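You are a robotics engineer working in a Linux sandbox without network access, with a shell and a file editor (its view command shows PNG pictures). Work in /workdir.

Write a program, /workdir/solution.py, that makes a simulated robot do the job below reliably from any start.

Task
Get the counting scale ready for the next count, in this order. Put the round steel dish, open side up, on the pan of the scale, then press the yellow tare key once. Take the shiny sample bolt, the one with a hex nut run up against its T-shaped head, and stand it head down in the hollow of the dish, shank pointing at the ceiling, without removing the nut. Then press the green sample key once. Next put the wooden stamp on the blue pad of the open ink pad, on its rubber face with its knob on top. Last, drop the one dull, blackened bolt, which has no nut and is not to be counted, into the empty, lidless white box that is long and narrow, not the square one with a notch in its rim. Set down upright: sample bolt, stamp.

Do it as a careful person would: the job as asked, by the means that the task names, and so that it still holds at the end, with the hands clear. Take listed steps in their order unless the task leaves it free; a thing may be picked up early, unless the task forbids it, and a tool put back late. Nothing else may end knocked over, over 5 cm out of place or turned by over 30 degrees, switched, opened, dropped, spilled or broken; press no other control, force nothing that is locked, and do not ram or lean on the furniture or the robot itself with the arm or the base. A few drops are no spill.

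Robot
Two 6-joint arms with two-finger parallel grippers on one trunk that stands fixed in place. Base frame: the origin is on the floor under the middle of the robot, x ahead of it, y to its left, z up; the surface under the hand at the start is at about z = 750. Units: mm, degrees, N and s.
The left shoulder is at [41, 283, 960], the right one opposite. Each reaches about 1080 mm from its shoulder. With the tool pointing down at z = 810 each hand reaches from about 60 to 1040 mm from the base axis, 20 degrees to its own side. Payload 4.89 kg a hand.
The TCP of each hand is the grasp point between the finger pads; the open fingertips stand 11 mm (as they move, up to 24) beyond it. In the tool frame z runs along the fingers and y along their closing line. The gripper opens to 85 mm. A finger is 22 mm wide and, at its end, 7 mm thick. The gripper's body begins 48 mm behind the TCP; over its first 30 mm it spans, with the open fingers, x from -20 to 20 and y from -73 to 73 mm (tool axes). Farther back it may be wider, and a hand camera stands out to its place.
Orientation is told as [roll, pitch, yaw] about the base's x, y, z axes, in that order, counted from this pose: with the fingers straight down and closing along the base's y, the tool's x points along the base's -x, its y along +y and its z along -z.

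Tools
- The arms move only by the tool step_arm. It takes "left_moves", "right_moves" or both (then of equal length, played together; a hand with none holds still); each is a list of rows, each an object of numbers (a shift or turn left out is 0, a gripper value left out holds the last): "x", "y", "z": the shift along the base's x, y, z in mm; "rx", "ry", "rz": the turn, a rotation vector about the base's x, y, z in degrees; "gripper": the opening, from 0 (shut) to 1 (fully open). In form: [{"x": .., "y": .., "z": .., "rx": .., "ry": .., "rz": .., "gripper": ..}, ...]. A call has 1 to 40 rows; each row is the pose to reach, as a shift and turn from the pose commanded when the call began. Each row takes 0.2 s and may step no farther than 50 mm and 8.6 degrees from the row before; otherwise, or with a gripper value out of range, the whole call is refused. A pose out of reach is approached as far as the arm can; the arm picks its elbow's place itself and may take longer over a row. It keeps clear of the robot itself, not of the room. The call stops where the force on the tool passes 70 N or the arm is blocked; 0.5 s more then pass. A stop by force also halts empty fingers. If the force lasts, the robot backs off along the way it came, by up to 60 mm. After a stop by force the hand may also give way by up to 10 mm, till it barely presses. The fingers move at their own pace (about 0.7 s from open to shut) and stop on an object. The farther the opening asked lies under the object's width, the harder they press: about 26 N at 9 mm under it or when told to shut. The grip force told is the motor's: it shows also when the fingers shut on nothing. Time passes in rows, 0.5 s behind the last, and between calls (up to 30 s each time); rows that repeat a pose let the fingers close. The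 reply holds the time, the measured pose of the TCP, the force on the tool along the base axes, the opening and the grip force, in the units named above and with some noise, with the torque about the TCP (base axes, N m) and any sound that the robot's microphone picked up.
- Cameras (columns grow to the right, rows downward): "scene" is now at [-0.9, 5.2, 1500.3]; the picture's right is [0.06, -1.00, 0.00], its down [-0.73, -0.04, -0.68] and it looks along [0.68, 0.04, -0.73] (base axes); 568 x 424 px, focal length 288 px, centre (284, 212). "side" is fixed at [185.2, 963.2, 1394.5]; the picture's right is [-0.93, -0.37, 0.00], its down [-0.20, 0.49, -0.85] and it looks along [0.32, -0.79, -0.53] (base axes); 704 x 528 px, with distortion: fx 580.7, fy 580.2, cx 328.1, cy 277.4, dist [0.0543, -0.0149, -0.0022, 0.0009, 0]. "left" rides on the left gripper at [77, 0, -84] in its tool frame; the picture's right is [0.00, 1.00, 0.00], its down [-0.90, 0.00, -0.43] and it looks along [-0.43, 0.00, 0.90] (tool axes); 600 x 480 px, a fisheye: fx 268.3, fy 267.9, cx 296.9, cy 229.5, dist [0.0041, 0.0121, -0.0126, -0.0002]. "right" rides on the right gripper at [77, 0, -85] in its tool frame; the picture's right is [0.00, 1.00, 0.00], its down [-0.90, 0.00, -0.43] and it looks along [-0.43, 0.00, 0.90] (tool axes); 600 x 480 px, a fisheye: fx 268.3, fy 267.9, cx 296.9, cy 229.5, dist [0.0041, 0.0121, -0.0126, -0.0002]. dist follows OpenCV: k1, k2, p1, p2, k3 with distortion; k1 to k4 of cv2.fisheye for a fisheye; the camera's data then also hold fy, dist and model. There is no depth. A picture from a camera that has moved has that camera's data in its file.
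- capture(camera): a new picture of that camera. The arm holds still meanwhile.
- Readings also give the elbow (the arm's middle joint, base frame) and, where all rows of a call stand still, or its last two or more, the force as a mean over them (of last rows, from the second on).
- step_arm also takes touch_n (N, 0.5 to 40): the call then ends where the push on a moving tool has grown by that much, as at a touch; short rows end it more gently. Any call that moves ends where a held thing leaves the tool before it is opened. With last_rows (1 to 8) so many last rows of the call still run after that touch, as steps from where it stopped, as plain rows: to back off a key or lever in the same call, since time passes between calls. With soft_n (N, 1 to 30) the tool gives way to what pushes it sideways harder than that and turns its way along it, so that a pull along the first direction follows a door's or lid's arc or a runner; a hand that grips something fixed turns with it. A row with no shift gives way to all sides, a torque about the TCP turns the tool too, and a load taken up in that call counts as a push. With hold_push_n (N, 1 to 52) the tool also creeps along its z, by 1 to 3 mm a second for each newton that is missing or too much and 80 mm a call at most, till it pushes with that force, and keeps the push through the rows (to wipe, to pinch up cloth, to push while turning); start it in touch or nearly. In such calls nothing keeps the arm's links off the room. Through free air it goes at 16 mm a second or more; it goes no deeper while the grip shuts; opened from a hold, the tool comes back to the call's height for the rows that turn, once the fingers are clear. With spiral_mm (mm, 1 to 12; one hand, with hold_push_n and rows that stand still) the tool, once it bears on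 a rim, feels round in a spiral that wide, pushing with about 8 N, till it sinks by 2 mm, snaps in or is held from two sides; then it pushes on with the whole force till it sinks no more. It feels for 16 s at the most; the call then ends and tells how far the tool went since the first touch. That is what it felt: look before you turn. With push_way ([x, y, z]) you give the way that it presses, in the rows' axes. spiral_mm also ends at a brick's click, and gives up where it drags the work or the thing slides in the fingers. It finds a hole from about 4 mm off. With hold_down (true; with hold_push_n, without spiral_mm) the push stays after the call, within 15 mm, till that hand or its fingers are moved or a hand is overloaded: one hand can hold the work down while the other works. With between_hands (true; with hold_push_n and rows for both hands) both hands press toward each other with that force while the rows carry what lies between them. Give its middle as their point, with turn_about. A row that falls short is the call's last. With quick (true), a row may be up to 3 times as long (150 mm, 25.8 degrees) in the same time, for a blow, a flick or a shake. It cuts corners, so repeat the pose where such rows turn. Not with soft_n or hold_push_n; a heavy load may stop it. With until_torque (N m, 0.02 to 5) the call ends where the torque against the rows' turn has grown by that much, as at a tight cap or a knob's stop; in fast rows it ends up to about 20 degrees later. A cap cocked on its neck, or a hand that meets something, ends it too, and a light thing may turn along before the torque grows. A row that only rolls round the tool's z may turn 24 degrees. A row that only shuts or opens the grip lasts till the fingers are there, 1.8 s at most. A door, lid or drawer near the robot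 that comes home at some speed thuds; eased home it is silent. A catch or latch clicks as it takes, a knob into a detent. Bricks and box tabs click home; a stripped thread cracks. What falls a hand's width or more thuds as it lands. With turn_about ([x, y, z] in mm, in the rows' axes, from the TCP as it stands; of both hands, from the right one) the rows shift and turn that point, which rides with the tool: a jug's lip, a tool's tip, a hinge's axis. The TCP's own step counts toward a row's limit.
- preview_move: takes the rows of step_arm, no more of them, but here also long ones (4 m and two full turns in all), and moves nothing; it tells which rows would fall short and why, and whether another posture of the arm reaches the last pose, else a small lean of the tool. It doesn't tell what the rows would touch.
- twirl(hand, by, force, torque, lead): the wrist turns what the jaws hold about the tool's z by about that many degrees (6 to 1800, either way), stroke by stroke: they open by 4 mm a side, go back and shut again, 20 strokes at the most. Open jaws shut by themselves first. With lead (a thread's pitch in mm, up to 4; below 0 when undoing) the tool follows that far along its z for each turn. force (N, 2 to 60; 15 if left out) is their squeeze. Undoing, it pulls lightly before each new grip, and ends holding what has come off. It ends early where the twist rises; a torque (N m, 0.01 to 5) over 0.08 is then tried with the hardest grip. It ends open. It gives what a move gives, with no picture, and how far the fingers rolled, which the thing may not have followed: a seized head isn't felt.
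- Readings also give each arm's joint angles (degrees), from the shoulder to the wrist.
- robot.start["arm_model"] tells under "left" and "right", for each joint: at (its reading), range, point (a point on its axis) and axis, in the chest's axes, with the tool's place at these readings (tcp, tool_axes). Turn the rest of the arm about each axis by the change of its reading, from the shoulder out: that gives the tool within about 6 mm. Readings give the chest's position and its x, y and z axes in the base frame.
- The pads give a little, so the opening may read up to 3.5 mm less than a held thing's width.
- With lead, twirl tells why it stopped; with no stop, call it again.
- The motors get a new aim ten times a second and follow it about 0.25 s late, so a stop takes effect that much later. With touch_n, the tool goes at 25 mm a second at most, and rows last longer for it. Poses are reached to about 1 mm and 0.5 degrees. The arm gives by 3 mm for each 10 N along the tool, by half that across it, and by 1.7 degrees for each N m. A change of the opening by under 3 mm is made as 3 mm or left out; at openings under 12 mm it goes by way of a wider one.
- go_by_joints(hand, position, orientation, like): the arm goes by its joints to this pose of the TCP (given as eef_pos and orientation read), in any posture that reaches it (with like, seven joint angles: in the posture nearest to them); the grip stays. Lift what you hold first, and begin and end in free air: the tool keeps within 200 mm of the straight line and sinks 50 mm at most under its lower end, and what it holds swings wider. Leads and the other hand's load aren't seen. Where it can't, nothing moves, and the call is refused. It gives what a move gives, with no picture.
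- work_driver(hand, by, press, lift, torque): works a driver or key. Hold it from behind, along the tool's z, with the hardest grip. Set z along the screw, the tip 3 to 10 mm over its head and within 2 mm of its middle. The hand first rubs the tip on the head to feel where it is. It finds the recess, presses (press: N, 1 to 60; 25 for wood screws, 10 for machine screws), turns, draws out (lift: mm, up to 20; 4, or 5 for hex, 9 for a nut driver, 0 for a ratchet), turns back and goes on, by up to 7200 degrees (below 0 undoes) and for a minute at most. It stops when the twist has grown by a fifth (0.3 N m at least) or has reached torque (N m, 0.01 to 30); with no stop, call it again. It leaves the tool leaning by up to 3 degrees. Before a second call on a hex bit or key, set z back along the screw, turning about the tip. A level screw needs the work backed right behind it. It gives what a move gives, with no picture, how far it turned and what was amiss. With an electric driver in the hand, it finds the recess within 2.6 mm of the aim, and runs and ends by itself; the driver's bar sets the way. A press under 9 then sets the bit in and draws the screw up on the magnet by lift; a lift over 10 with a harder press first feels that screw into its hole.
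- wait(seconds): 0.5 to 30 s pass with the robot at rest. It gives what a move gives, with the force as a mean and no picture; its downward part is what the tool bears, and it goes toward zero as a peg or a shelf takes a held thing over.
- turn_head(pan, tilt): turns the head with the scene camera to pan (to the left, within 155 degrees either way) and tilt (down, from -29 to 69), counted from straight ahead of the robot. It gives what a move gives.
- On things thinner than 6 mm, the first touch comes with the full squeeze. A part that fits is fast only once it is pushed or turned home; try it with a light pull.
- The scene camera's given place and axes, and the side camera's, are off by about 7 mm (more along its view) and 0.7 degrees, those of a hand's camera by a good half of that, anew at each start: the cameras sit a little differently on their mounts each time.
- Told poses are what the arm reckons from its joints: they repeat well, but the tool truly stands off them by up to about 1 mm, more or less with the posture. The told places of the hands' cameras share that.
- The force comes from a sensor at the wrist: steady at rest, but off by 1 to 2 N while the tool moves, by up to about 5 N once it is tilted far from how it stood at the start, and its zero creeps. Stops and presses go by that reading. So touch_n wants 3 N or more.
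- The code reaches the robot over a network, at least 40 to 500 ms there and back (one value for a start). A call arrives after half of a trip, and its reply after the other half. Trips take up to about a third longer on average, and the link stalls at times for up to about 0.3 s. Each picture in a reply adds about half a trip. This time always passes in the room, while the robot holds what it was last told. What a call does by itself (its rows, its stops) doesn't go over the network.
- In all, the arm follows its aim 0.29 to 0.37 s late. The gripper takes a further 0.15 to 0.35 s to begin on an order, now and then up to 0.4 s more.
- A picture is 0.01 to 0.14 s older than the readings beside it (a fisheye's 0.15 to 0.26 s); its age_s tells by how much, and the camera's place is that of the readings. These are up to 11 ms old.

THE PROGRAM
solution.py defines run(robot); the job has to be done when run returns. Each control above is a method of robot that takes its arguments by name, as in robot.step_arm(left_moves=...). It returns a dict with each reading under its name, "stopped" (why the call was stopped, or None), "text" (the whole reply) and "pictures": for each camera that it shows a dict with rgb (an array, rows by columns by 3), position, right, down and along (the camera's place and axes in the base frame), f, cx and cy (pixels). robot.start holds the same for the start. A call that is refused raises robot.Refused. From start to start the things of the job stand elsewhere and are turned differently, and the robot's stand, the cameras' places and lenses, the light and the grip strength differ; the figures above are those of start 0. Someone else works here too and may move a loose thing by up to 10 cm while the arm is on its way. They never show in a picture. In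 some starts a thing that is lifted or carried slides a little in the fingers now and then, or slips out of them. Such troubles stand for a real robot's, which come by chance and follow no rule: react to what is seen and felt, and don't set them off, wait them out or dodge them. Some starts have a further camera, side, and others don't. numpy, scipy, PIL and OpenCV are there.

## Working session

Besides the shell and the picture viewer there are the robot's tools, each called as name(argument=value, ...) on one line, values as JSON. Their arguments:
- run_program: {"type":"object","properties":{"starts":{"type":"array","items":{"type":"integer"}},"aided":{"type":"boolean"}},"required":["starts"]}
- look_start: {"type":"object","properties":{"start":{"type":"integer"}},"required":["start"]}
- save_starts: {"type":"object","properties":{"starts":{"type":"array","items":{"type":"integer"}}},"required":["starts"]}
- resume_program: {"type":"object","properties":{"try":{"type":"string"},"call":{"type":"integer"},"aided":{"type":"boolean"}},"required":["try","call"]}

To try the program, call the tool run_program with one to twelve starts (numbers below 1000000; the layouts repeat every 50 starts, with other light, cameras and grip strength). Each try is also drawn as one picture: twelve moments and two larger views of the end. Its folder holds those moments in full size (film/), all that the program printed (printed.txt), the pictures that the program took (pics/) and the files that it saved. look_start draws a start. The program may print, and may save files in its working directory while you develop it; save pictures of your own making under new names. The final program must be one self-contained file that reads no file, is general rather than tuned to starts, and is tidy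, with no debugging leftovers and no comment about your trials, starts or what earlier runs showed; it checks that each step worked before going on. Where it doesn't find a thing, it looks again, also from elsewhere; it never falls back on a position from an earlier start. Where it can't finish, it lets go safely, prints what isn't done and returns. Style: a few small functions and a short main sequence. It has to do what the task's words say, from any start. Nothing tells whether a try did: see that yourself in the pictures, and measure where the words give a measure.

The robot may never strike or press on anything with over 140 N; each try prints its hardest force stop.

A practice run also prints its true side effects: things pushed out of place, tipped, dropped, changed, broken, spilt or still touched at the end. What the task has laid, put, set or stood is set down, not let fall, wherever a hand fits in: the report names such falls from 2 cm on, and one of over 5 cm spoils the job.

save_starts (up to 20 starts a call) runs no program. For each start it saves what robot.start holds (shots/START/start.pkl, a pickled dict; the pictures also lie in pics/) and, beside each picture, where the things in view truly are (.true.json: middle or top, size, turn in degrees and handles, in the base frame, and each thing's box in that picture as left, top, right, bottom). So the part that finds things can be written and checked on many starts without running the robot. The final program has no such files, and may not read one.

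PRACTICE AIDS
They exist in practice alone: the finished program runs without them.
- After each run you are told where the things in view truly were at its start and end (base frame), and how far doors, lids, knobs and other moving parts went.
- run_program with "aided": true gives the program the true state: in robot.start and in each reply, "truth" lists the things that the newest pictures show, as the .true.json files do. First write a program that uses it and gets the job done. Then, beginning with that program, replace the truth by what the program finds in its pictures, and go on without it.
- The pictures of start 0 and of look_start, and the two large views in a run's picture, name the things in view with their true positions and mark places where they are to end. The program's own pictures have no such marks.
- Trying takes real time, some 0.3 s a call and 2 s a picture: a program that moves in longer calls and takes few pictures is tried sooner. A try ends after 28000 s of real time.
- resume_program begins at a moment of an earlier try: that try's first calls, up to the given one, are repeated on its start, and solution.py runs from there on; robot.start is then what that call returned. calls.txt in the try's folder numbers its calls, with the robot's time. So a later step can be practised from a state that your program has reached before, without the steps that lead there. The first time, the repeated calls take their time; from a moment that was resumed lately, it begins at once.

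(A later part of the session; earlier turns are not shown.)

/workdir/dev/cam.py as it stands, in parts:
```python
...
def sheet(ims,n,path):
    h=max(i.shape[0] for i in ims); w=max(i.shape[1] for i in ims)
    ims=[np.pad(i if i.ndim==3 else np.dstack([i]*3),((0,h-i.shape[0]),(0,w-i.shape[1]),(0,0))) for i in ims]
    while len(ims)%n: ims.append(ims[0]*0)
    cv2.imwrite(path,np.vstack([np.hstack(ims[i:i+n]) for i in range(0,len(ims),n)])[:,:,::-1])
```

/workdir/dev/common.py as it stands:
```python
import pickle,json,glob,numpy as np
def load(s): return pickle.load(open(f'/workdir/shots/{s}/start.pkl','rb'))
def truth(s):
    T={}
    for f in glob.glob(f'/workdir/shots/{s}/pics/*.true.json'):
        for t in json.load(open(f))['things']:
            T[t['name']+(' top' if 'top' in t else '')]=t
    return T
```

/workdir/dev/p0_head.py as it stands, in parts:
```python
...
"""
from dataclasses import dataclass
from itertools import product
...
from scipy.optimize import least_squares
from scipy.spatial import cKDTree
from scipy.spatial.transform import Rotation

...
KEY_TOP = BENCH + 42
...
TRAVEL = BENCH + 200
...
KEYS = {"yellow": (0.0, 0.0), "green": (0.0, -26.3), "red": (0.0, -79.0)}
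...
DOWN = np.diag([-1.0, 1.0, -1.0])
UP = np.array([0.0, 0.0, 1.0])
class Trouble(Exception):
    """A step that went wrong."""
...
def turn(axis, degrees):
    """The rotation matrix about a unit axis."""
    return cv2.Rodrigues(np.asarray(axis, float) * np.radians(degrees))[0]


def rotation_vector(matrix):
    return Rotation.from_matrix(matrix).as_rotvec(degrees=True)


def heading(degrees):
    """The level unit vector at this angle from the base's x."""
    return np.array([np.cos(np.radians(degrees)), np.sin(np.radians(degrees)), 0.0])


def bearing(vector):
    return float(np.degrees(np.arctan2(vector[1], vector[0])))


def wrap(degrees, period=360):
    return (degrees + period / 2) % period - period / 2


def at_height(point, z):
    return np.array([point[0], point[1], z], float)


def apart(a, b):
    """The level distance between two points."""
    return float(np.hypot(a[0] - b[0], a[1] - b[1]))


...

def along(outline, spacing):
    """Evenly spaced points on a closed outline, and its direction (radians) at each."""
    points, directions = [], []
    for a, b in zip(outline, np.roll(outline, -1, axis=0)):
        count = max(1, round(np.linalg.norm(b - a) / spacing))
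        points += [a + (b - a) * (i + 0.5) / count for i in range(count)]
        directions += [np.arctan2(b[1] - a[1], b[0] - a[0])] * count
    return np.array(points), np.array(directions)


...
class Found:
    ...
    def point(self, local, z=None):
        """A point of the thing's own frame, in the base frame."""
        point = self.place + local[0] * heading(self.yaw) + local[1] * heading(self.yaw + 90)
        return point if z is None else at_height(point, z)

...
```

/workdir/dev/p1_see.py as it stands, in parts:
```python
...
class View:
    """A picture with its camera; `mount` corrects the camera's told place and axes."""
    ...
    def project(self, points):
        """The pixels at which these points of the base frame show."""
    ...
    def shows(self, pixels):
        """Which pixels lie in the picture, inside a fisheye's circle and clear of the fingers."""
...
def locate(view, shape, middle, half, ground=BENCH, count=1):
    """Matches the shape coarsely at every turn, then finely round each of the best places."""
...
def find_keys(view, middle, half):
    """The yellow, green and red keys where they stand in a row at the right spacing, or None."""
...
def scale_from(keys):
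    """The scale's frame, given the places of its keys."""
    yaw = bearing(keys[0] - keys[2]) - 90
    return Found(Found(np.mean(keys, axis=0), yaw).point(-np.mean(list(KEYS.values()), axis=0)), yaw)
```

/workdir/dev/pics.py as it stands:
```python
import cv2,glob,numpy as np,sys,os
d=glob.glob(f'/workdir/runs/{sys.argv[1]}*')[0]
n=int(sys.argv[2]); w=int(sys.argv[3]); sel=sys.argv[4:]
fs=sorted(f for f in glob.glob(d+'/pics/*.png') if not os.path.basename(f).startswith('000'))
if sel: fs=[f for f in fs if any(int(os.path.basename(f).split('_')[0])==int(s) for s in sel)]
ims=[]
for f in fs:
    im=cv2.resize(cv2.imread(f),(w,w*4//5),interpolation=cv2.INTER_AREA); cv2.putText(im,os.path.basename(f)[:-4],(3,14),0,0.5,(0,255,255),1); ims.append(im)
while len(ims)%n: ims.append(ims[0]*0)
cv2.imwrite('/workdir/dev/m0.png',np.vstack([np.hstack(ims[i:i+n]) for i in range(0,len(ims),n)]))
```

```bash
cd /workdir/dev; cat > p2_arm.py <<'E'


# ---------------------------------------------------------------- hands

# Boxes round the hand in the tool's frame: from x, to x, half width in y, from z, to z.
HAND_BOXES = [(-11, 11, 27, -17, 24), (-13, 13, 48, -38, -17), (-20, 20, 70, -105, -38),
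              (-56, 0, 17, -125, -86), (60, 100, 15, -120, -87), (-40, 40, 40, -190, -105),
              (-60, 60, 60, -290, -190)]
HAND_POINTS = np.array([point for x0, x1, y, z0, z1 in HAND_BOXES for point in product(
    *(np.linspace(a, b, 2 + (b - a) // 20) for a, b in ((x0, x1), (-y, y), (z0, z1))))])
CAMERA_OFFSET = 77.0


@dataclass
class Pose:
    """The tool: spun about the vertical, then leant so that the fingers point along `lean`."""
    place: np.ndarray
    spin: float = 0.0
    lean: np.ndarray = field(default_factory=lambda: np.zeros(3))

    @property
    def axes(self):
        return turn(np.cross(self.lean, UP), 1) @ turn(UP, self.spin) @ DOWN

    def shifted(self, shift):
        return Pose(self.place + shift, self.spin, self.lean)

    def at(self, z):
        return Pose(at_height(self.place, z), self.spin, self.lean)

    def by(self, offset):
        """The pose that brings this point of the tool's frame to `place`, in the TCP's stead."""
        return self.shifted(-self.axes @ offset)

    def toward(self, goal, share):
        return Pose(*(a + (b - a) * share for a, b in zip(astuple(self), astuple(goal))))

    def gap(self, goal):
        """The distance to another pose, and the angle at most."""
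        angle = abs(goal.spin - self.spin) + np.linalg.norm(goal.lean - self.lean)
        return np.linalg.norm(goal.place - self.place), angle

    def clearance(self, obstacles):
        """The hand's least distance from obstacles that are given as (outline, top)."""
        points = self.place + HAND_POINTS @ self.axes.T
        return min(np.maximum(outside(outline, points), points[:, 2] - top).min() for outline, top in obstacles)


class Hand:
    """One arm with its gripper and camera."""

    def __init__(self, robot, side):
        self.robot, self.side = robot, side
        self.readings = robot.start
        self.mount = np.zeros(6)
        self.taken_from = None

    @property
    def pose(self):
        axes = Rotation.from_euler("xyz", self.readings[self.side + "_orientation"], degrees=True).as_matrix() @ DOWN
        lean = heading(bearing(axes[:, 2])) * np.degrees(np.arccos(min(1, -axes[2, 2])))
        spin = bearing(turn(np.cross(lean, UP), -1) @ -axes[:, 0])
        return Pose(np.array(self.readings[self.side + "_eef_pos"]), spin, lean)

    @property
    def width(self):
        return self.readings[self.side + "_width"]

    def rows(self, goal, step):
        start = self.pose
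        distance, angle = start.gap(goal)
        count = int(np.clip(np.ceil(max(distance / step, angle / 7)), 1, 40))
        poses = [start.toward(goal, (i + 1) / count) for i in range(count)]
        moves = [(*(p.place - start.place), *rotation_vector(p.axes @ start.axes.T)) for p in poses]
        return {self.side + "_moves": [dict(zip(("x", "y", "z", "rx", "ry", "rz"), map(float, m))) for m in moves]}

    def go(self, goal, step=40.0):
        """Moves straight to a pose through free air."""
        self.readings = self.robot.step_arm(**self.rows(goal, step))
        distance, angle = self.pose.gap(goal)
        if self.readings["stopped"] or distance > 8 or angle > 5:
            raise Trouble(self.readings["stopped"] or f"the {self.side} hand fell short of its goal")

    def feel(self, goal, force=4.0, step=2.0):
        """Moves slowly toward a pose, and tells whether it touched something on the way."""
        self.readings = self.robot.step_arm(**self.rows(goal, step), touch_n=force)
        return bool(self.readings["stopped"])

    def travel(self, goal, height=TRAVEL, step=40.0):
        """Goes to a pose; a long way is made no lower than `height`."""
        if apart(self.pose.place, goal.place) > 20 or self.pose.gap(goal)[1] > 15:
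            if self.pose.place[2] < height - 5:
                self.go(self.pose.at(height), step)
            if goal.place[2] < height - 5:
                self.go(goal.at(height), step)
        self.go(goal, step)

    def grip(self, opening):
        self.readings = self.robot.step_arm(**{self.side + "_moves": [{"gripper": opening}]})

    def look(self):
        self.readings = self.robot.wait(seconds=0.5)
        return View(self.robot.capture(camera=self.side)["pictures"][self.side], self.mount)

    def look_down(self, point, z):
        """Takes a picture with the camera straight above a point."""
        self.travel(Pose(at_height(point, z) + CAMERA_OFFSET * heading(0)))
        return self.look()

    def calibrate(self, scale):
        """Corrects the camera's mount so that pictures from several poses agree on the keys."""
        side = 1 if self.side == "left" else -1
        sights = []
        for x, y, z, spin in ((110, 150, 300, 0), (60, 170, 250, -70), (150, 130, 230, 55),
                              (70, 130, 130, -50), (120, 130, 130, 10), (40, 150, 170, -10)):
            self.travel(Pose(scale.point((x, side * y - 40), KEY_TOP + z), scale.yaw + side * spin), KEY_TOP + 120)
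            view = View(self.look().picture)
            keys = find_keys(view, scale.place, 160)
            if keys is not None:
                sights.append((view.picture, view.project(keys)))
                scale = scale_from(keys)
        if len(sights) < 4:
            raise Trouble(f"the {self.side} camera does not see the keys")

        def errors(guess):
            keys = np.c_[guess[6:].reshape(3, 2), np.full(3, KEY_TOP)]
            misses = [View(picture, guess[:6]).project(keys) - pixels for picture, pixels in sights]
            return np.r_[np.ravel(misses), guess[:6] / (10, 10, 20, 1, 1, 1)]

        fit = least_squares(errors, np.r_[np.zeros(6), scale.points(list(KEYS.values())).ravel()], loss="soft_l1")
        if np.std(fit.fun) > 1.5:
            raise Trouble("the pictures of the keys disagree")
        self.mount = fit.x[:6]
        return scale_from(np.c_[fit.x[6:].reshape(3, 2), np.full(3, KEY_TOP)])
E
python - <<'E'
import re
s=open('/workdir/dev/p0_head.py').read()
s=s.replace("from dataclasses import dataclass","from dataclasses import astuple, dataclass, field").replace("from scipy.spatial import cKDTree\n","")
s=s.replace('''def along(outline, spacing):''','''def outside(outline, points):
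    """How far each point lies outside an outline, seen from above; below 0 where it lies inside."""
    return np.array([-cv2.pointPolygonTest(np.float32(outline), (float(p[0]), float(p[1])), True) for p in points])


def along(outline, spacing):''')
open('/workdir/dev/p0_head.py','w').write(s)
E
cat > x_data.py <<'E'


import pickle
def run(robot):
    log=[]; T={}
    def upd(r):
        for t in r.get('truth',[]): T[t['name']+(' top' if 'top' in t else '')]=t
    cap=robot.capture
    def capture(camera):
        r=cap(camera=camera); upd(r); return r
    class P:
        def __getattr__(s,n): return capture if n=='capture' else getattr(robot,n)
    rb=P(); upd(robot.start)
    L,R=Hand(rb,'left'),Hand(rb,'right')
    def rec(n,v): log.append((n,v.picture,np.array(L.mount if v.fisheye else np.zeros(6)),dict(T)))
    def C(n): t=T[n]; return np.array(t.get('centre',t.get('top')))
    try:
        for h,y in((R,-560),(L,560)):
            h.go(Pose(np.array([420,h.pose.place[1],1150.]))); h.go(Pose(np.array([420,y,1150.])))
        robot.turn_head(pan=5,tilt=42); robot.wait(seconds=0.5)
        v=View(rb.capture(camera='scene')['pictures']['scene']); rec('head',v)
        sc=scale_from(find_keys(v,(450,0),(300,600)))
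        out=[]
        R.grip(0); L.grip(0.35)
        for h in (R,L):
            look=h.look
            def lk(look=look,h=h):
                v=look(); log.append(('cal'+h.side,v.picture,np.zeros(6),dict(T))); return v
            h.look=lk
            sc=h.calibrate(sc); h.look=look
            print(h.side,h.mount.round(1),(sc.place-T['tare key']['handles'][0]).round(1),round(sc.yaw,1))
            if h is R: R.travel(Pose(np.array([420,-560,1150.])))
        for y in (0,300): rec('survey',L.look_down((430,sc.place[1]+300+y),1050))
        for n in ('steel parts dish','sample bolt','blackened t-bolt','rubber stamp','ink pad top'):
            rec('top '+n,L.look_down(C(n),910))
        rec('sheet',L.look_down((700,300),1000)); rec('sheet',L.look_down((720,250),910))
        b=C('oblong lidless box'); a=bearing(b-(41,283,0))
        for back,z in((40,1000),(10,950)):
            p=Pose(at_height(b,z)-back*heading(a),a,25*heading(a))
            if back==40: print(robot.preview_move(**L.rows(p.shifted(heading(a)*150),40))['text'][:600]);print(robot.preview_move(**L.rows(p,40))['text'][:300])
            L.go(p); rec('box',L.look())
    finally:
        pickle.dump(log,open('log.pkl','wb'))
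E
cat p0_head.py p1_see.py p2_arm.py x_data.py > ../solution.py
```

```text
(no output)
```

run_program(starts=[14], aided=true)

```text
start 14: the program crashed; ended at 42 s after 27 calls; force stops 0; side effects: none; picture: runs/008_start14/film.png
truly, at the start (base frame, mm): steel parts dish middle [440.0, -46.0, 771.0], turned 179.0 degrees; scale pan top [485.0, -300.0, 812.0], turned -90.0 degrees; tare key middle [371.0, -324.0, 789.0], slid to -0.0 (shut 0.0, open 2.0); sample bolt middle [570.0, -48.0, 757.0], turned 90.0 degrees; dish top [440.0, -46.0, 764.0], turned 179.0 degrees; sample key middle [371.0, -350.0, 789.0], slid to -0.0 (shut 0.0, open 2.0); rubber stamp middle [407.0, 117.0, 789.0], turned -117.0 degrees; ink pad top [371.0, 288.0, 764.0], turned -72.0 degrees; blackened t-bolt middle [622.0, 318.0, 755.0], turned -89.0 degrees; oblong lidless box middle [1037.0, 176.0, 800.0], turned -139.0 degrees; shipping carton near flap middle [792.0, -240.0, 1113.0], turned to -0.0 degrees (shut 0.0, open 150.0); scale pan middle [485.0, -300.0, 808.0], turned -90.0 degrees; shipping carton right flap middle [908.0, -374.0, 1119.0], turned to -0.0 degrees (shut 0.0, open 150.0); counting scale middle [455.0, -300.0, 777.0], turned -90.0 degrees; clear key middle [371.0, -377.0, 789.0], slid to -0.0 (shut 0.0, open 2.0); shipping carton left flap middle [965.0, -199.0, 1119.0], turned to -0.0 degrees (shut 0.0, open 150.0)
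truly, at the end (base frame, mm): steel parts dish middle [440.0, -46.0, 771.0], turned 179.0 degrees; scale pan top [485.0, -300.0, 812.0], turned -90.0 degrees; tare key middle [371.0, -324.0, 789.0], slid to -0.0 (shut 0.0, open 2.0); sample bolt middle [570.0, -48.0, 757.0], turned 90.0 degrees; dish top [440.0, -46.0, 764.0], turned 179.0 degrees; sample key middle [371.0, -350.0, 789.0], slid to -0.0 (shut 0.0, open 2.0); rubber stamp middle [407.0, 117.0, 789.0], turned -117.0 degrees; ink pad top [371.0, 288.0, 764.0], turned -72.0 degrees; blackened t-bolt middle [622.0, 318.0, 755.0], turned -89.0 degrees; oblong lidless box middle [1037.0, 176.0, 800.0], turned -139.0 degrees; bore gauge middle [400.0, -500.0, 778.0], turned -90.0 degrees; power key middle [371.0, -403.0, 789.0], slid to -0.0 (shut 0.0, open 2.0); clear key middle [371.0, -377.0, 789.0], slid to -0.0 (shut 0.0, open 2.0); reject bin middle [460.0, -690.0, 812.0], turned -90.0 degrees; scale pan middle [485.0, -300.0, 808.0], turned -90.0 degrees; counting scale middle [455.0, -300.0, 777.0], turned -90.0 degrees
truly, parts that move: tare key slides from 0 (shut) to 2 (open) mm: -0 at the start, -0 to -0 on the way, -0 at the end; sample key slides from 0 (shut) to 2 (open) mm: -0 at the start, -0 to -0 on the way, -0 at the end; shipping carton near flap turns from 0 (shut) to 150 (open) degrees: -0 at the start, -0 to -0 on the way, -0 at the end; shipping carton right flap turns from 0 (shut) to 150 (open) degrees: -0 at the start, -0 to -0 on the way, -0 at the end; clear key slides from 0 (shut) to 2 (open) mm: -0 at the start, -0 to -0 on the way, -0 at the end; shipping carton left flap turns from 0 (shut) to 150 (open) degrees: -0 at the start, -0 to -0 on the way, -0 at the end; power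 key slides from 0 (shut) to 2 (open) mm: -0 at the start, -0 to -0 on the way, -0 at the end; part-filled box left dust flap turns from 0 (shut) to 120 (open) degrees: 120 at the start, 120 to 120 on the way, 120 at the end
Traceback (most recent call last):
  File "solution.py", line 458, in run
    sc=h.calibrate(sc); h.look=look
  File "solution.py", line 417, in calibrate
    raise Trouble(f"the {self.side} camera does not see the keys")
<run_path>.Trouble: the right camera does not see the keys
```

```bash
cd /workdir/dev; python pics.py 008 4 400
```

```text
(no output)
```

View /workdir/dev/m0.png

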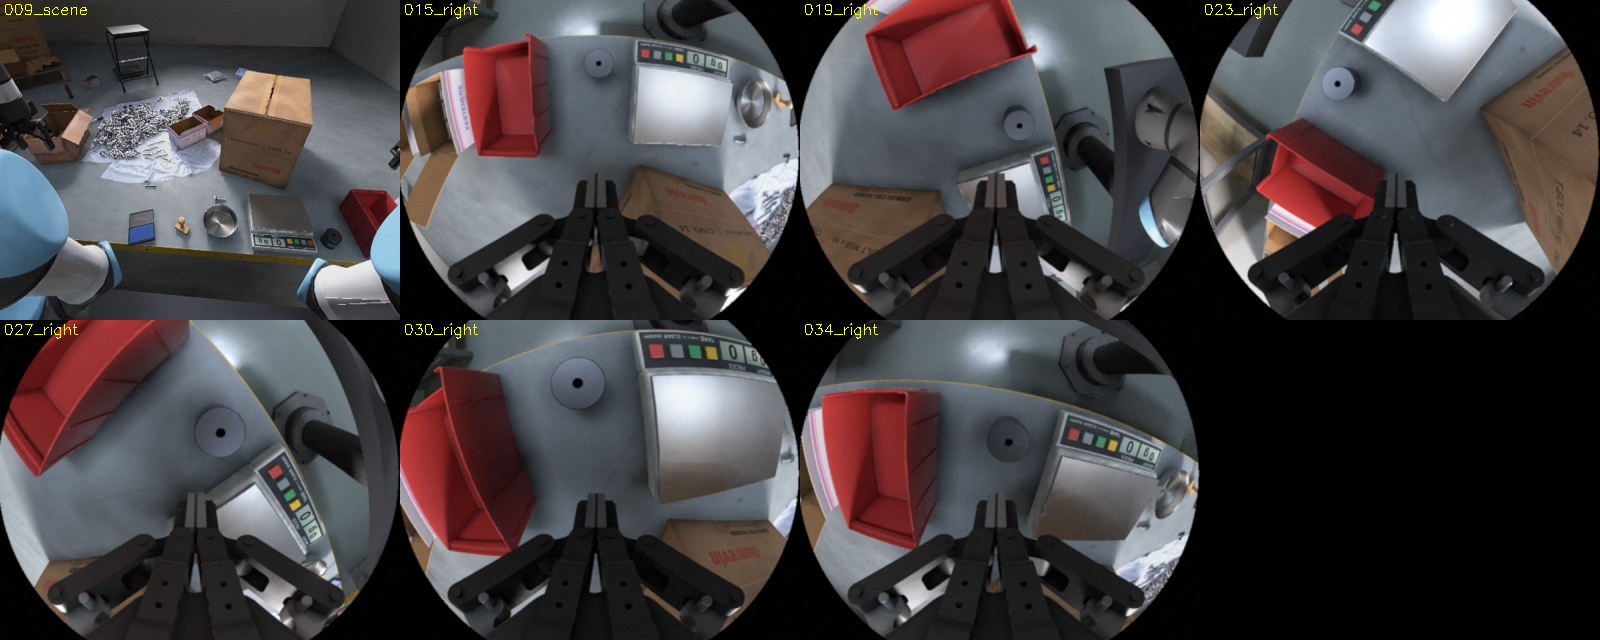

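```bash
cd /workdir/dev; cat > lib.py <<'E'
exec(''.join(open('/workdir/dev/'+f).read() for f in ('p0_head.py','p1_see.py','p2_arm.py')))
import pickle,glob,sys,time
from cam import sheet
np.set_printoptions(precision=1,suppress=True,linewidth=200)
def logs(pat):
    for d in sorted(glob.glob('/workdir/runs/'+pat)):
        try: yield d.split('/')[-1],pickle.load(open(d+'/log.pkl','rb'))
        except FileNotFoundError: pass
def C(T,n): t=T[n]; return np.array(t.get('centre',t.get('top')))
E
cat > t_cal.py <<'E'
from lib import *
from common import load
pic=load(0)['pictures']['left']
def fake(p):
    A=p.axes; q=dict(pic); q['position']=p.place+A@[77,0,-84]; q['right']=A@[0,1,0]; q['down']=A@[-.9,0,-.43]; q['along']=A@[-.43,0,.9]; return q
keys=np.array([[0,40,KEY_TOP],[0,14,KEY_TOP],[0,-40,KEY_TOP]])
cands=[]
for x,y,z,s in product((40,80,120),(140,170),(120,160,220,300),range(-90,91,30)):
    q=fake(Pose(np.array([x,y,KEY_TOP+z]),s)); v=View(q)
    ok=all(v.shows(v.project(keys+d)).all() for d in product((-32,32),(-32,32),(0,)))
    if not ok: continue
    def f(g): return View(q,g[:6]).project(keys+np.c_[g[6:].reshape(3,2),np.zeros(3)]).ravel()
    J=np.array([(f(np.eye(12)[i]*.01)-f(np.zeros(12)))/.01 for i in range(12)]).T
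    # common pose error .4 mm, pixel noise .3
    N=.09*np.eye(6)+.16*J[:,:3]@J[:,:3].T
    cands.append(((x,y,z,s),J.T@np.linalg.inv(N)@J))
print(len(cands))
q=fake(Pose(np.array([0,0,800.]))); P=np.array([[0,0,755.],[-77,0,755]])
def G(P,q):
    f=lambda m:View(q,m).project(P).ravel()
    J=np.array([(f(np.eye(6)[i]*.01)-f(np.zeros(6)))/.01 for i in range(6)]).T
    return J*.5
Gm=G(P,q)
H0=np.diag(1/np.array([4,4,8,.4,.4,.4]+[100]*6)**2)
def cost(S): Cv=np.linalg.inv(H0+sum(cands[i][1] for i in S))[:6,:6]; return np.sqrt(np.diag(Gm@Cv@Gm.T))
print(cost([]))
for n in (4,5,6):
    S=[]
    for k in range(n): S.append(min((i for i in range(len(cands)) if i not in S),key=lambda i:np.linalg.norm(cost(S+[i]))))
    for r in range(2):
        for k in range(n):
            O=S[:k]+S[k+1:]; S[k]=min((i for i in range(len(cands)) if i not in O),key=lambda i:np.linalg.norm(cost(O+[i])))
    print([cands[i][0] for i in S],cost(S).round(2).tolist())
E
python t_cal.py
```

```text
61
[3.7 3.7 4.4 5.3]
[(40, 140, 120, 30), (120, 140, 120, -30), (120, 140, 220, 90), (40, 140, 220, -30)] [0.63, 0.43, 0.97, 0.73]
[(40, 140, 300, 90), (120, 140, 120, -30), (120, 140, 220, 90), (40, 140, 300, -30), (40, 140, 120, 30)] [0.57, 0.41, 0.81, 0.6]
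[(120, 140, 160, 0), (120, 140, 120, -30), (120, 140, 220, 90), (40, 170, 300, -30), (40, 140, 120, 0), (40, 140, 300, 90)] [0.53, 0.39, 0.7, 0.58]
```

```bash
cd /workdir/dev; python - <<'E'
s=open('p2_arm.py').read()
a=s.index("        for x, y, z, spin in ((110"); b=s.index("            self.travel(Pose(scale.point((x, side")
s=s[:a]+'''        for x, y, z, spin in ((40, 170, 300, -30), (40, 140, 300, 90), (120, 140, 220, 90),
                              (120, 140, 160, 0), (120, 140, 120, -30), (40, 140, 120, 0)):
'''+s[b:]
open('p2_arm.py','w').write(s)
E
cat p0_head.py p1_see.py p2_arm.py x_data.py > ../solution.py
```

```text
(no output)
```

run_program(starts=[14,11], aided=true)

```text
start 14: the program ran to its end; ended at 122 s after 94 calls; force stops 0; side effects: none; picture: runs/009_start14/film.png
truly, at the start (base frame, mm): steel parts dish middle [440.0, -46.0, 771.0], turned 179.0 degrees; scale pan top [485.0, -300.0, 812.0], turned -90.0 degrees; tare key middle [371.0, -324.0, 789.0], slid to -0.0 (shut 0.0, open 2.0); sample bolt middle [570.0, -48.0, 757.0], turned 90.0 degrees; dish top [440.0, -46.0, 764.0], turned 179.0 degrees; sample key middle [371.0, -350.0, 789.0], slid to -0.0 (shut 0.0, open 2.0); rubber stamp middle [407.0, 117.0, 789.0], turned -117.0 degrees; ink pad top [371.0, 288.0, 764.0], turned -72.0 degrees; blackened t-bolt middle [622.0, 318.0, 755.0], turned -89.0 degrees; oblong lidless box middle [1037.0, 176.0, 800.0], turned -139.0 degrees; shipping carton near flap middle [792.0, -240.0, 1113.0], turned to -0.0 degrees (shut 0.0, open 150.0); scale pan middle [485.0, -300.0, 808.0], turned -90.0 degrees; shipping carton right flap middle [908.0, -374.0, 1119.0], turned to -0.0 degrees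 (shut 0.0, open 150.0); counting scale middle [455.0, -300.0, 777.0], turned -90.0 degrees; clear key middle [371.0, -377.0, 789.0], slid to -0.0 (shut 0.0, open 2.0); shipping carton left flap middle [965.0, -199.0, 1119.0], turned to -0.0 degrees (shut 0.0, open 150.0)
truly, at the end (base frame, mm): steel parts dish middle [440.0, -46.0, 771.0], turned 179.0 degrees; scale pan top [485.0, -300.0, 812.0], turned -90.0 degrees; tare key middle [371.0, -324.0, 789.0], slid to -0.0 (shut 0.0, open 2.0); sample bolt middle [570.0, -48.0, 757.0], turned 90.0 degrees; dish top [440.0, -46.0, 764.0], turned 179.0 degrees; sample key middle [371.0, -350.0, 789.0], slid to -0.0 (shut 0.0, open 2.0); rubber stamp middle [407.0, 117.0, 789.0], turned -117.0 degrees; ink pad top [371.0, 288.0, 764.0], turned -72.0 degrees; blackened t-bolt middle [622.0, 318.0, 755.0], turned -89.0 degrees; oblong lidless box middle [1037.0, 176.0, 800.0], turned -139.0 degrees; oblong lidless box dust flap middle [973.0, 120.0, 869.0], turned to 124.0 degrees (shut 0.0, open 124.0); t-bolt middle [1153.0, 238.0, 755.0], turned 176.0 degrees; t-bolt middle [1102.0, 306.0, 755.0], turned 107.0 degrees; t-bolt middle [1152.0, 278.0, 755.0], turned -56.0 degrees; t-bolt middle [983.0, 351.0, 755.0], turned 125.0 degrees; notched box dust flap middle [1135.0, -36.0, 841.0], turned to 205.0 degrees (shut 0.0, open 205.0)
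truly, parts that move: tare key slides from 0 (shut) to 2 (open) mm: -0 at the start, -0 to -0 on the way, -0 at the end; sample key slides from 0 (shut) to 2 (open) mm: -0 at the start, -0 to -0 on the way, -0 at the end; shipping carton near flap turns from 0 (shut) to 150 (open) degrees: -0 at the start, -0 to -0 on the way, -0 at the end; shipping carton right flap turns from 0 (shut) to 150 (open) degrees: -0 at the start, -0 to -0 on the way, -0 at the end; clear key slides from 0 (shut) to 2 (open) mm: -0 at the start, -0 to -0 on the way, -0 at the end; shipping carton left flap turns from 0 (shut) to 150 (open) degrees: -0 at the start, -0 to -0 on the way, -0 at the end; power key slides from 0 (shut) to 2 (open) mm: -0 at the start, -0 to -0 on the way, -0 at the end; part-filled box left dust flap turns from 0 (shut) to 120 (open) degrees: 120 at the start, 120 to 120 on the way, 120 at the end
right [ 1.3  1.4  1.8 -0.  -0.1 -0.3] [ 1.1 -1.1  0. ] 0.0
left [ 1.9 -0.7  3.2  0.1  0.4 -0.1] [ 0.5 -0.9  0. ] 0.1
left hand would fall short: row 6, 7, 8, 9, 10 (row 6: joint 3 at its end (1 is at the shoulder); short by 18.0 mm and 1.0 degrees; no clear posture reaches the last pose from here)
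every row is in reach

start 11: the program ran to its end; ended at 131 s after 94 calls; force stops 0; side effects: none; picture: runs/009_start11/film.png
truly, at the start (base frame, mm): steel parts dish middle [376.0, 92.0, 771.0], turned 100.0 degrees; scale pan top [435.0, -300.0, 812.0], turned -90.0 degrees; tare key middle [321.0, -324.0, 789.0], slid to -0.0 (shut 0.0, open 2.0); sample bolt middle [520.0, -48.0, 757.0], turned 90.0 degrees; dish top [376.0, 92.0, 764.0], turned 100.0 degrees; sample key middle [321.0, -350.0, 789.0], slid to -0.0 (shut 0.0, open 2.0); rubber stamp middle [562.0, 348.0, 789.0], turned 98.0 degrees; ink pad top [387.0, 482.0, 764.0], turned 170.0 degrees; blackened t-bolt middle [324.0, 240.0, 755.0], turned -11.0 degrees; oblong lidless box middle [987.0, 176.0, 800.0], turned -139.0 degrees; shipping carton near flap middle [742.0, -240.0, 1113.0], turned to -0.0 degrees (shut 0.0, open 150.0); scale pan middle [435.0, -300.0, 808.0], turned -90.0 degrees; counting scale middle [405.0, -300.0, 777.0], turned -90.0 degrees; shipping carton right flap middle [858.0, -374.0, 1119.0], turned to -0.0 degrees (shut 0.0, open 150.0); shipping carton left flap middle [915.0, -199.0, 1119.0], turned to -0.0 degrees (shut 0.0, open 150.0); hex nut middle [520.0, -31.0, 759.0], turned 90.0 degrees
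truly, at the end (base frame, mm): steel parts dish middle [376.0, 92.0, 771.0], turned 100.0 degrees; scale pan top [435.0, -300.0, 812.0], turned -90.0 degrees; tare key middle [321.0, -324.0, 789.0], slid to -0.0 (shut 0.0, open 2.0); sample bolt middle [520.0, -48.0, 757.0], turned 90.0 degrees; dish top [376.0, 92.0, 764.0], turned 100.0 degrees; sample key middle [321.0, -350.0, 789.0], slid to -0.0 (shut 0.0, open 2.0); rubber stamp middle [562.0, 348.0, 789.0], turned 98.0 degrees; ink pad top [387.0, 482.0, 764.0], turned 170.0 degrees; blackened t-bolt middle [324.0, 240.0, 755.0], turned -11.0 degrees; oblong lidless box middle [987.0, 176.0, 800.0], turned -139.0 degrees; oblong lidless box dust flap middle [923.0, 120.0, 869.0], turned to 124.0 degrees (shut 0.0, open 124.0); t-bolt middle [1120.0, 189.0, 755.0], turned -62.0 degrees; t-bolt middle [1103.0, 238.0, 755.0], turned 176.0 degrees; t-bolt middle [1052.0, 306.0, 755.0], turned 107.0 degrees; t-bolt middle [1102.0, 278.0, 755.0], turned -56.0 degrees; t-bolt middle [933.0, 351.0, 755.0], turned 125.0 degrees
truly, parts that move: tare key slides from 0 (shut) to 2 (open) mm: -0 at the start, -0 to -0 on the way, -0 at the end; sample key slides from 0 (shut) to 2 (open) mm: -0 at the start, -0 to -0 on the way, -0 at the end; shipping carton near flap turns from 0 (shut) to 150 (open) degrees: -0 at the start, -0 to -0 on the way, -0 at the end; shipping carton right flap turns from 0 (shut) to 150 (open) degrees: -0 at the start, -0 to -0 on the way, -0 at the end; shipping carton left flap turns from 0 (shut) to 150 (open) degrees: -0 at the start, -0 to -0 on the way, -0 at the end; part-filled box left dust flap turns from 0 (shut) to 120 (open) degrees: 120 at the start, 120 to 120 on the way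, 120 at the end; power key slides from 0 (shut) to 2 (open) mm: -0 at the start, -0 to -0 on the way, -0 at the end; clear key slides from 0 (shut) to 2 (open) mm: -0 at the start, -0 to -0 on the way, -0 at the end
right [-2.8  2.  -1.6 -0.3  0.2 -0.2] [ 0.  -1.5  0. ] -0.0
left [-1.   2.8  0.4 -0.3  0.3  0.1] [-0.6 -1.9  0. ] 0.2
left hand would fall short: row 7, 8, 9 (row 7: joint 3 at its end (1 is at the shoulder); short by 36.0 mm and 3.0 degrees; no clear posture reaches the last pose from here)
every row is in reach
```

```bash
cd /workdir/dev; cat > t_fine.py <<'E'
from lib import *
ims=[]
for run,log in logs(sys.argv[1]):
    for n,pic,m,T in log:
        v=View(pic,m)
        if n.startswith('top'):
            name=n[4:]; c=C(T,name)
            shapes={'steel parts dish':[DISH],'sample bolt':[NUT_BOLT,PLAIN_BOLT],'blackened t-bolt':[PLAIN_BOLT,NUT_BOLT],'rubber stamp':[STAMP],'ink pad top':[PAD]}[name]
            t0=time.time()
            fs=[locate(v,s,c,60,count=2) for s in shapes]
            print(run,name,*['%s a%.0f %.2f/%.2f |'%((f[0].place-c)[:2],wrap(f[0].yaw-T[name]['yaw']),f[0].score,f[1].score) for f in fs],'%.1fs'%(time.time()-t0))
            half=95 if 'dish' in name or 'pad' in name else 47.5
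            M=Map(v,fs[0][0].place,half,half/150); im=np.uint8(np.clip(M.rgb,0,255)).copy()
            for o in shapes[0].outlines:
                p=(fs[0][0].points(o)-[M.x[0],M.y[0]])/M.cell; cv2.polylines(im,[np.int32(p[:,::-1]*16)],True,(255,0,0),1,shift=4)
            ims.append(im[:300,:300])
        if n=='survey':
            t0=time.time(); mid=at_height(v.place+[30,0,0],0)
            for name,sh in(('steel parts dish',DISH),('sample bolt',NUT_BOLT),('blackened t-bolt',PLAIN_BOLT),('rubber stamp',STAMP),('ink pad top',PAD)):
                f=locate(v,sh,mid,(190,280),count=3); c=C(T,name)
                print('   survey',name[:8],(c-mid)[:2],*['e%.0f %.2f |'%(apart(g.place,c),g.score) for g in f],'%.1fs'%(time.time()-t0)); t0=time.time()
        if n in('box','head'):
            c=C(T,'oblong lidless box')
            f=locate(v,BOX,c,150 if n=='box' else 400,count=3); print('   ',n,*['%s a%.0f %.2f |'%((g.place-c)[:2],wrap(g.yaw+49,180),g.score) for g in f])
sheet(ims,5,'m0.png')
E
python t_fine.py '009*'
```

```text
    head [-2.2  4.5] a1 0.62 | [ 144.7 -138.1] a-86 0.53 | [-280.6 -282.8] a45 0.39 |
   survey steel pa [-86.8 119.7] e5 0.68 | e326 0.29 | e168 0.28 | 0.1s
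   survey sample b [ 57.2 -20.3] e2 0.27 | e154 0.13 | e334 0.13 | 2.3s
   survey blackene [-138.8  267.7] e350 0.36 | e11 0.25 | e194 0.20 | 2.3s
   survey rubber s [ 99.2 375.7] e611 0.45 | e645 0.37 | e636 0.35 | 1.2s
   survey ink pad  [-75.8 509.7] e719 0.25 | e381 0.23 | e729 0.21 | 1.1s
   survey steel pa [ -86.8 -179.7] e4 0.67 | e338 0.47 | e269 0.26 | 0.1s
   survey sample b [  57.2 -319.7] e564 0.17 | e496 0.17 | e588 0.14 | 2.3s
   survey blackene [-138.8  -31.7] e290 0.28 | e284 0.25 | e123 0.22 | 2.3s
   survey rubber s [99.2 76.3] e3 0.76 | e363 0.29 | e249 0.28 | 1.2s
   survey ink pad  [-75.8 210.3] e2 0.96 | e78 0.37 | e51 0.32 | 1.0s
009_start11 steel parts dish [-0.7 -2.2] a-100 0.74/0.09 | 0.1s
009_start11 sample bolt [ 3.  -0.5] a7 0.26/0.08 | [2.5 0. ] a9 0.29/0.04 | 1.1s
009_start11 blackened t-bolt [-1.5 -1.5] a-180 0.43/0.16 | [15.5 -4.5] a2 0.21/0.08 | 1.1s
009_start11 rubber stamp [-0.5 -2. ] a0 0.92/0.32 | 0.4s
009_start11 ink pad top [-1.2 -2.4] a0 0.98/0.32 | 0.4s
    box [-2.4 -2.4] a0 0.75 | [ 148.4 -141.1] a-83 0.41 | [ 69.3 -91.2] a-5 0.24 |
    box [ 0.  -6.1] a0 0.70 | [ 60.8 -79. ] a-67 0.23 | [-64.5  66.9] a0 0.21 |
    head [0.  1.9] a2 0.64 | [ 144.3 -144.3] a-85 0.53 | [-279.4 -279.4] a43 0.38 |
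   survey steel pa [-20.6 -21.7] e3 0.76 | e299 0.38 | e187 0.34 | 0.1s
   survey sample b [109.4 -23.7] e2 0.24 | e180 0.13 | e288 0.12 | 1.7s
   survey blackene [161.4 342.3] e369 0.34 | e257 0.17 | e288 0.15 | 1.7s
   survey rubber s [-53.6 141.3] e2 0.66 | e348 0.33 | e152 0.30 | 1.1s
   survey ink pad  [-89.6 312.3] e28 0.47 | e514 0.31 | e566 0.26 | 1.0s
   survey steel pa [ -21.1 -322.2] e39 0.32 | e366 0.31 | e218 0.26 | 0.1s
   survey sample b [ 108.9 -324.2] e345 0.17 | e417 0.15 | e352 0.15 | 1.7s
   survey blackene [160.9  41.8] e8 0.27 | e211 0.27 | e146 0.24 | 1.8s
   survey rubber s [ -54.1 -159.2] e1 0.72 | e28 0.39 | e109 0.27 | 1.1s
   survey ink pad  [-90.1  11.8] e1 0.96 | e75 0.41 | e46 0.30 | 1.0s
009_start14 steel parts dish [ 0.  -0.7] a-179 0.69/0.18 | 0.1s
009_start14 sample bolt [3. 0.] a5 0.33/0.11 | [3.  0.5] a6 0.32/0.11 | 1.1s
009_start14 blackened t-bolt [-7.  0.] a-179 0.41/0.16 | [-7.  8.] a178 0.21/0.15 | 1.1s
009_start14 rubber stamp [ 0.5 -0.5] a-180 0.82/0.30 | 0.4s
009_start14 ink pad top [ 0.  -0.6] a-180 0.98/0.30 | 0.5s
    box [-1.2 -1.2] a0 0.76 | [ 149.6 -141.1] a-84 0.35 | [ 62.  -76.6] a-3 0.25 |
    box [-1.2 -2.4] a0 0.70 | [-62.   65.7] a0 0.23 | [ 28.  -91.2] a0 0.23 |
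```

View /workdir/dev/m0.png

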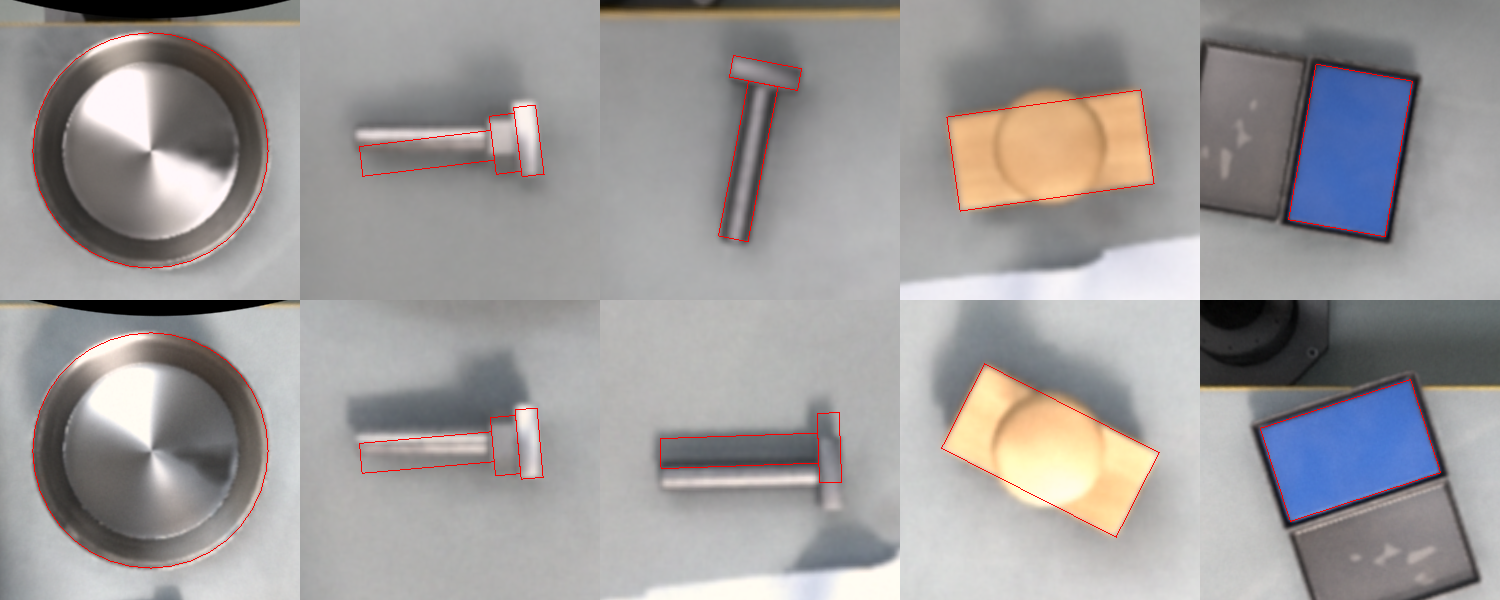

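```bash
cd /workdir/dev; cat > bolts.py <<'E'
from lib import *
def bolt_views():
    out=[]
    for run,log in logs('007*'):
        T={}
        for i,(n,c,r) in enumerate(log):
            if 'truth' not in r: continue
            now={t['name']:t for t in r['truth'] if 'centre' in t}
            v=View(r['pictures'][c])
            for name in('sample bolt','blackened t-bolt'):
                if name in now and now[name]['centre'][2]<760 and now[name]['centre'][0]<800:
                    p=np.array(now[name]['centre'])
                    if v.shows(v.project(p)) and np.linalg.norm(v.place-p)<420: out.append((run,name,v,now[name]))
    for run,log in logs('0[01][0-9]*'):
        if run[:3]<'009': continue
        for n,pic,m,T in log:
            v=View(pic,m)
            if not v.fisheye or n.startswith('cal'): continue
            for name in('sample bolt','blackened t-bolt'):
                p=C(T,name)
                if p[2]<760 and v.shows(v.project(p)) and np.linalg.norm(v.place-p)<480: out.append((run,name,v,T[name]))
    return out
if __name__=='__main__':
    ims=[]; B=bolt_views(); print(len(B))
    B=[b for b in B if np.linalg.norm(b[2].place-b[3]['centre'])<260]
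    for run,name,v,t in B[::2][:24]:
        M=Map(v,np.array(t['centre']),45,.6); L=np.log(cv2.GaussianBlur(M.rgb,(0,0),1.2)+10)
        ims.append(np.uint8(np.clip(M.rgb,0,255)))
        w=L[...,0]-L[...,1]; w-=np.median(w)
        ims.append(np.uint8(np.clip(100+w*1200,0,255)))
        w=L[...,0]-L[...,2]; w-=np.median(w)
        ims.append(np.uint8(np.clip(100+w*1000,0,255)))
    sheet(ims,12,'m0.png')
E
python bolts.py
```

```text
45
```

View /workdir/dev/m0.png

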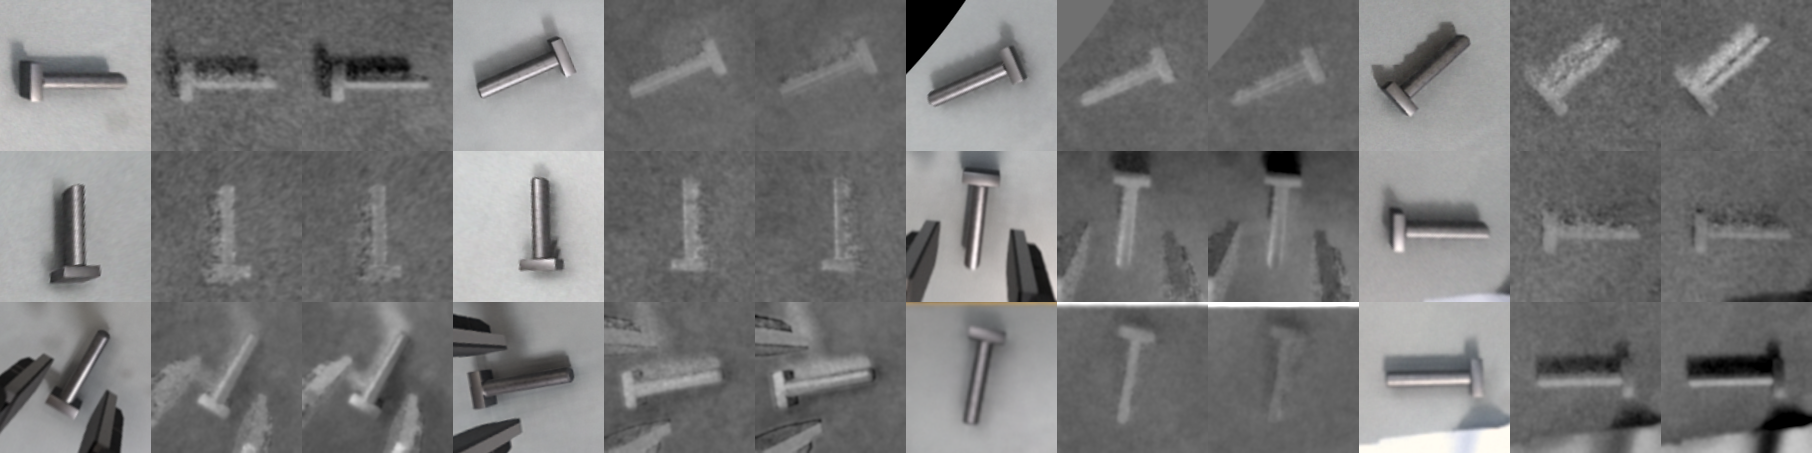

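```bash
cd /workdir/dev; cat > t_b.py <<'E'
from bolts import *
ims=[]; B=bolt_views()
B=[b for b in B if np.linalg.norm(b[2].place-b[3]['centre'])<300]
B.sort(key=lambda b:b[1]); print(len(B))
for run,name,v,t in B[-36:]:
    M=Map(v,np.array(t['centre']),45,.6); L=np.log(cv2.GaussianBlur(M.rgb,(0,0),1.2)+10)
    ims.append(np.uint8(np.clip(M.rgb,0,255)))
    w=.5*L[...,0]+.5*L[...,2]-L[...,1]; w-=np.median(w)
    ims.append(np.uint8(np.clip(80+w*2000,0,255)))
sheet(ims,12,'m0.png')
E
python t_b.py
```

```text
28
```

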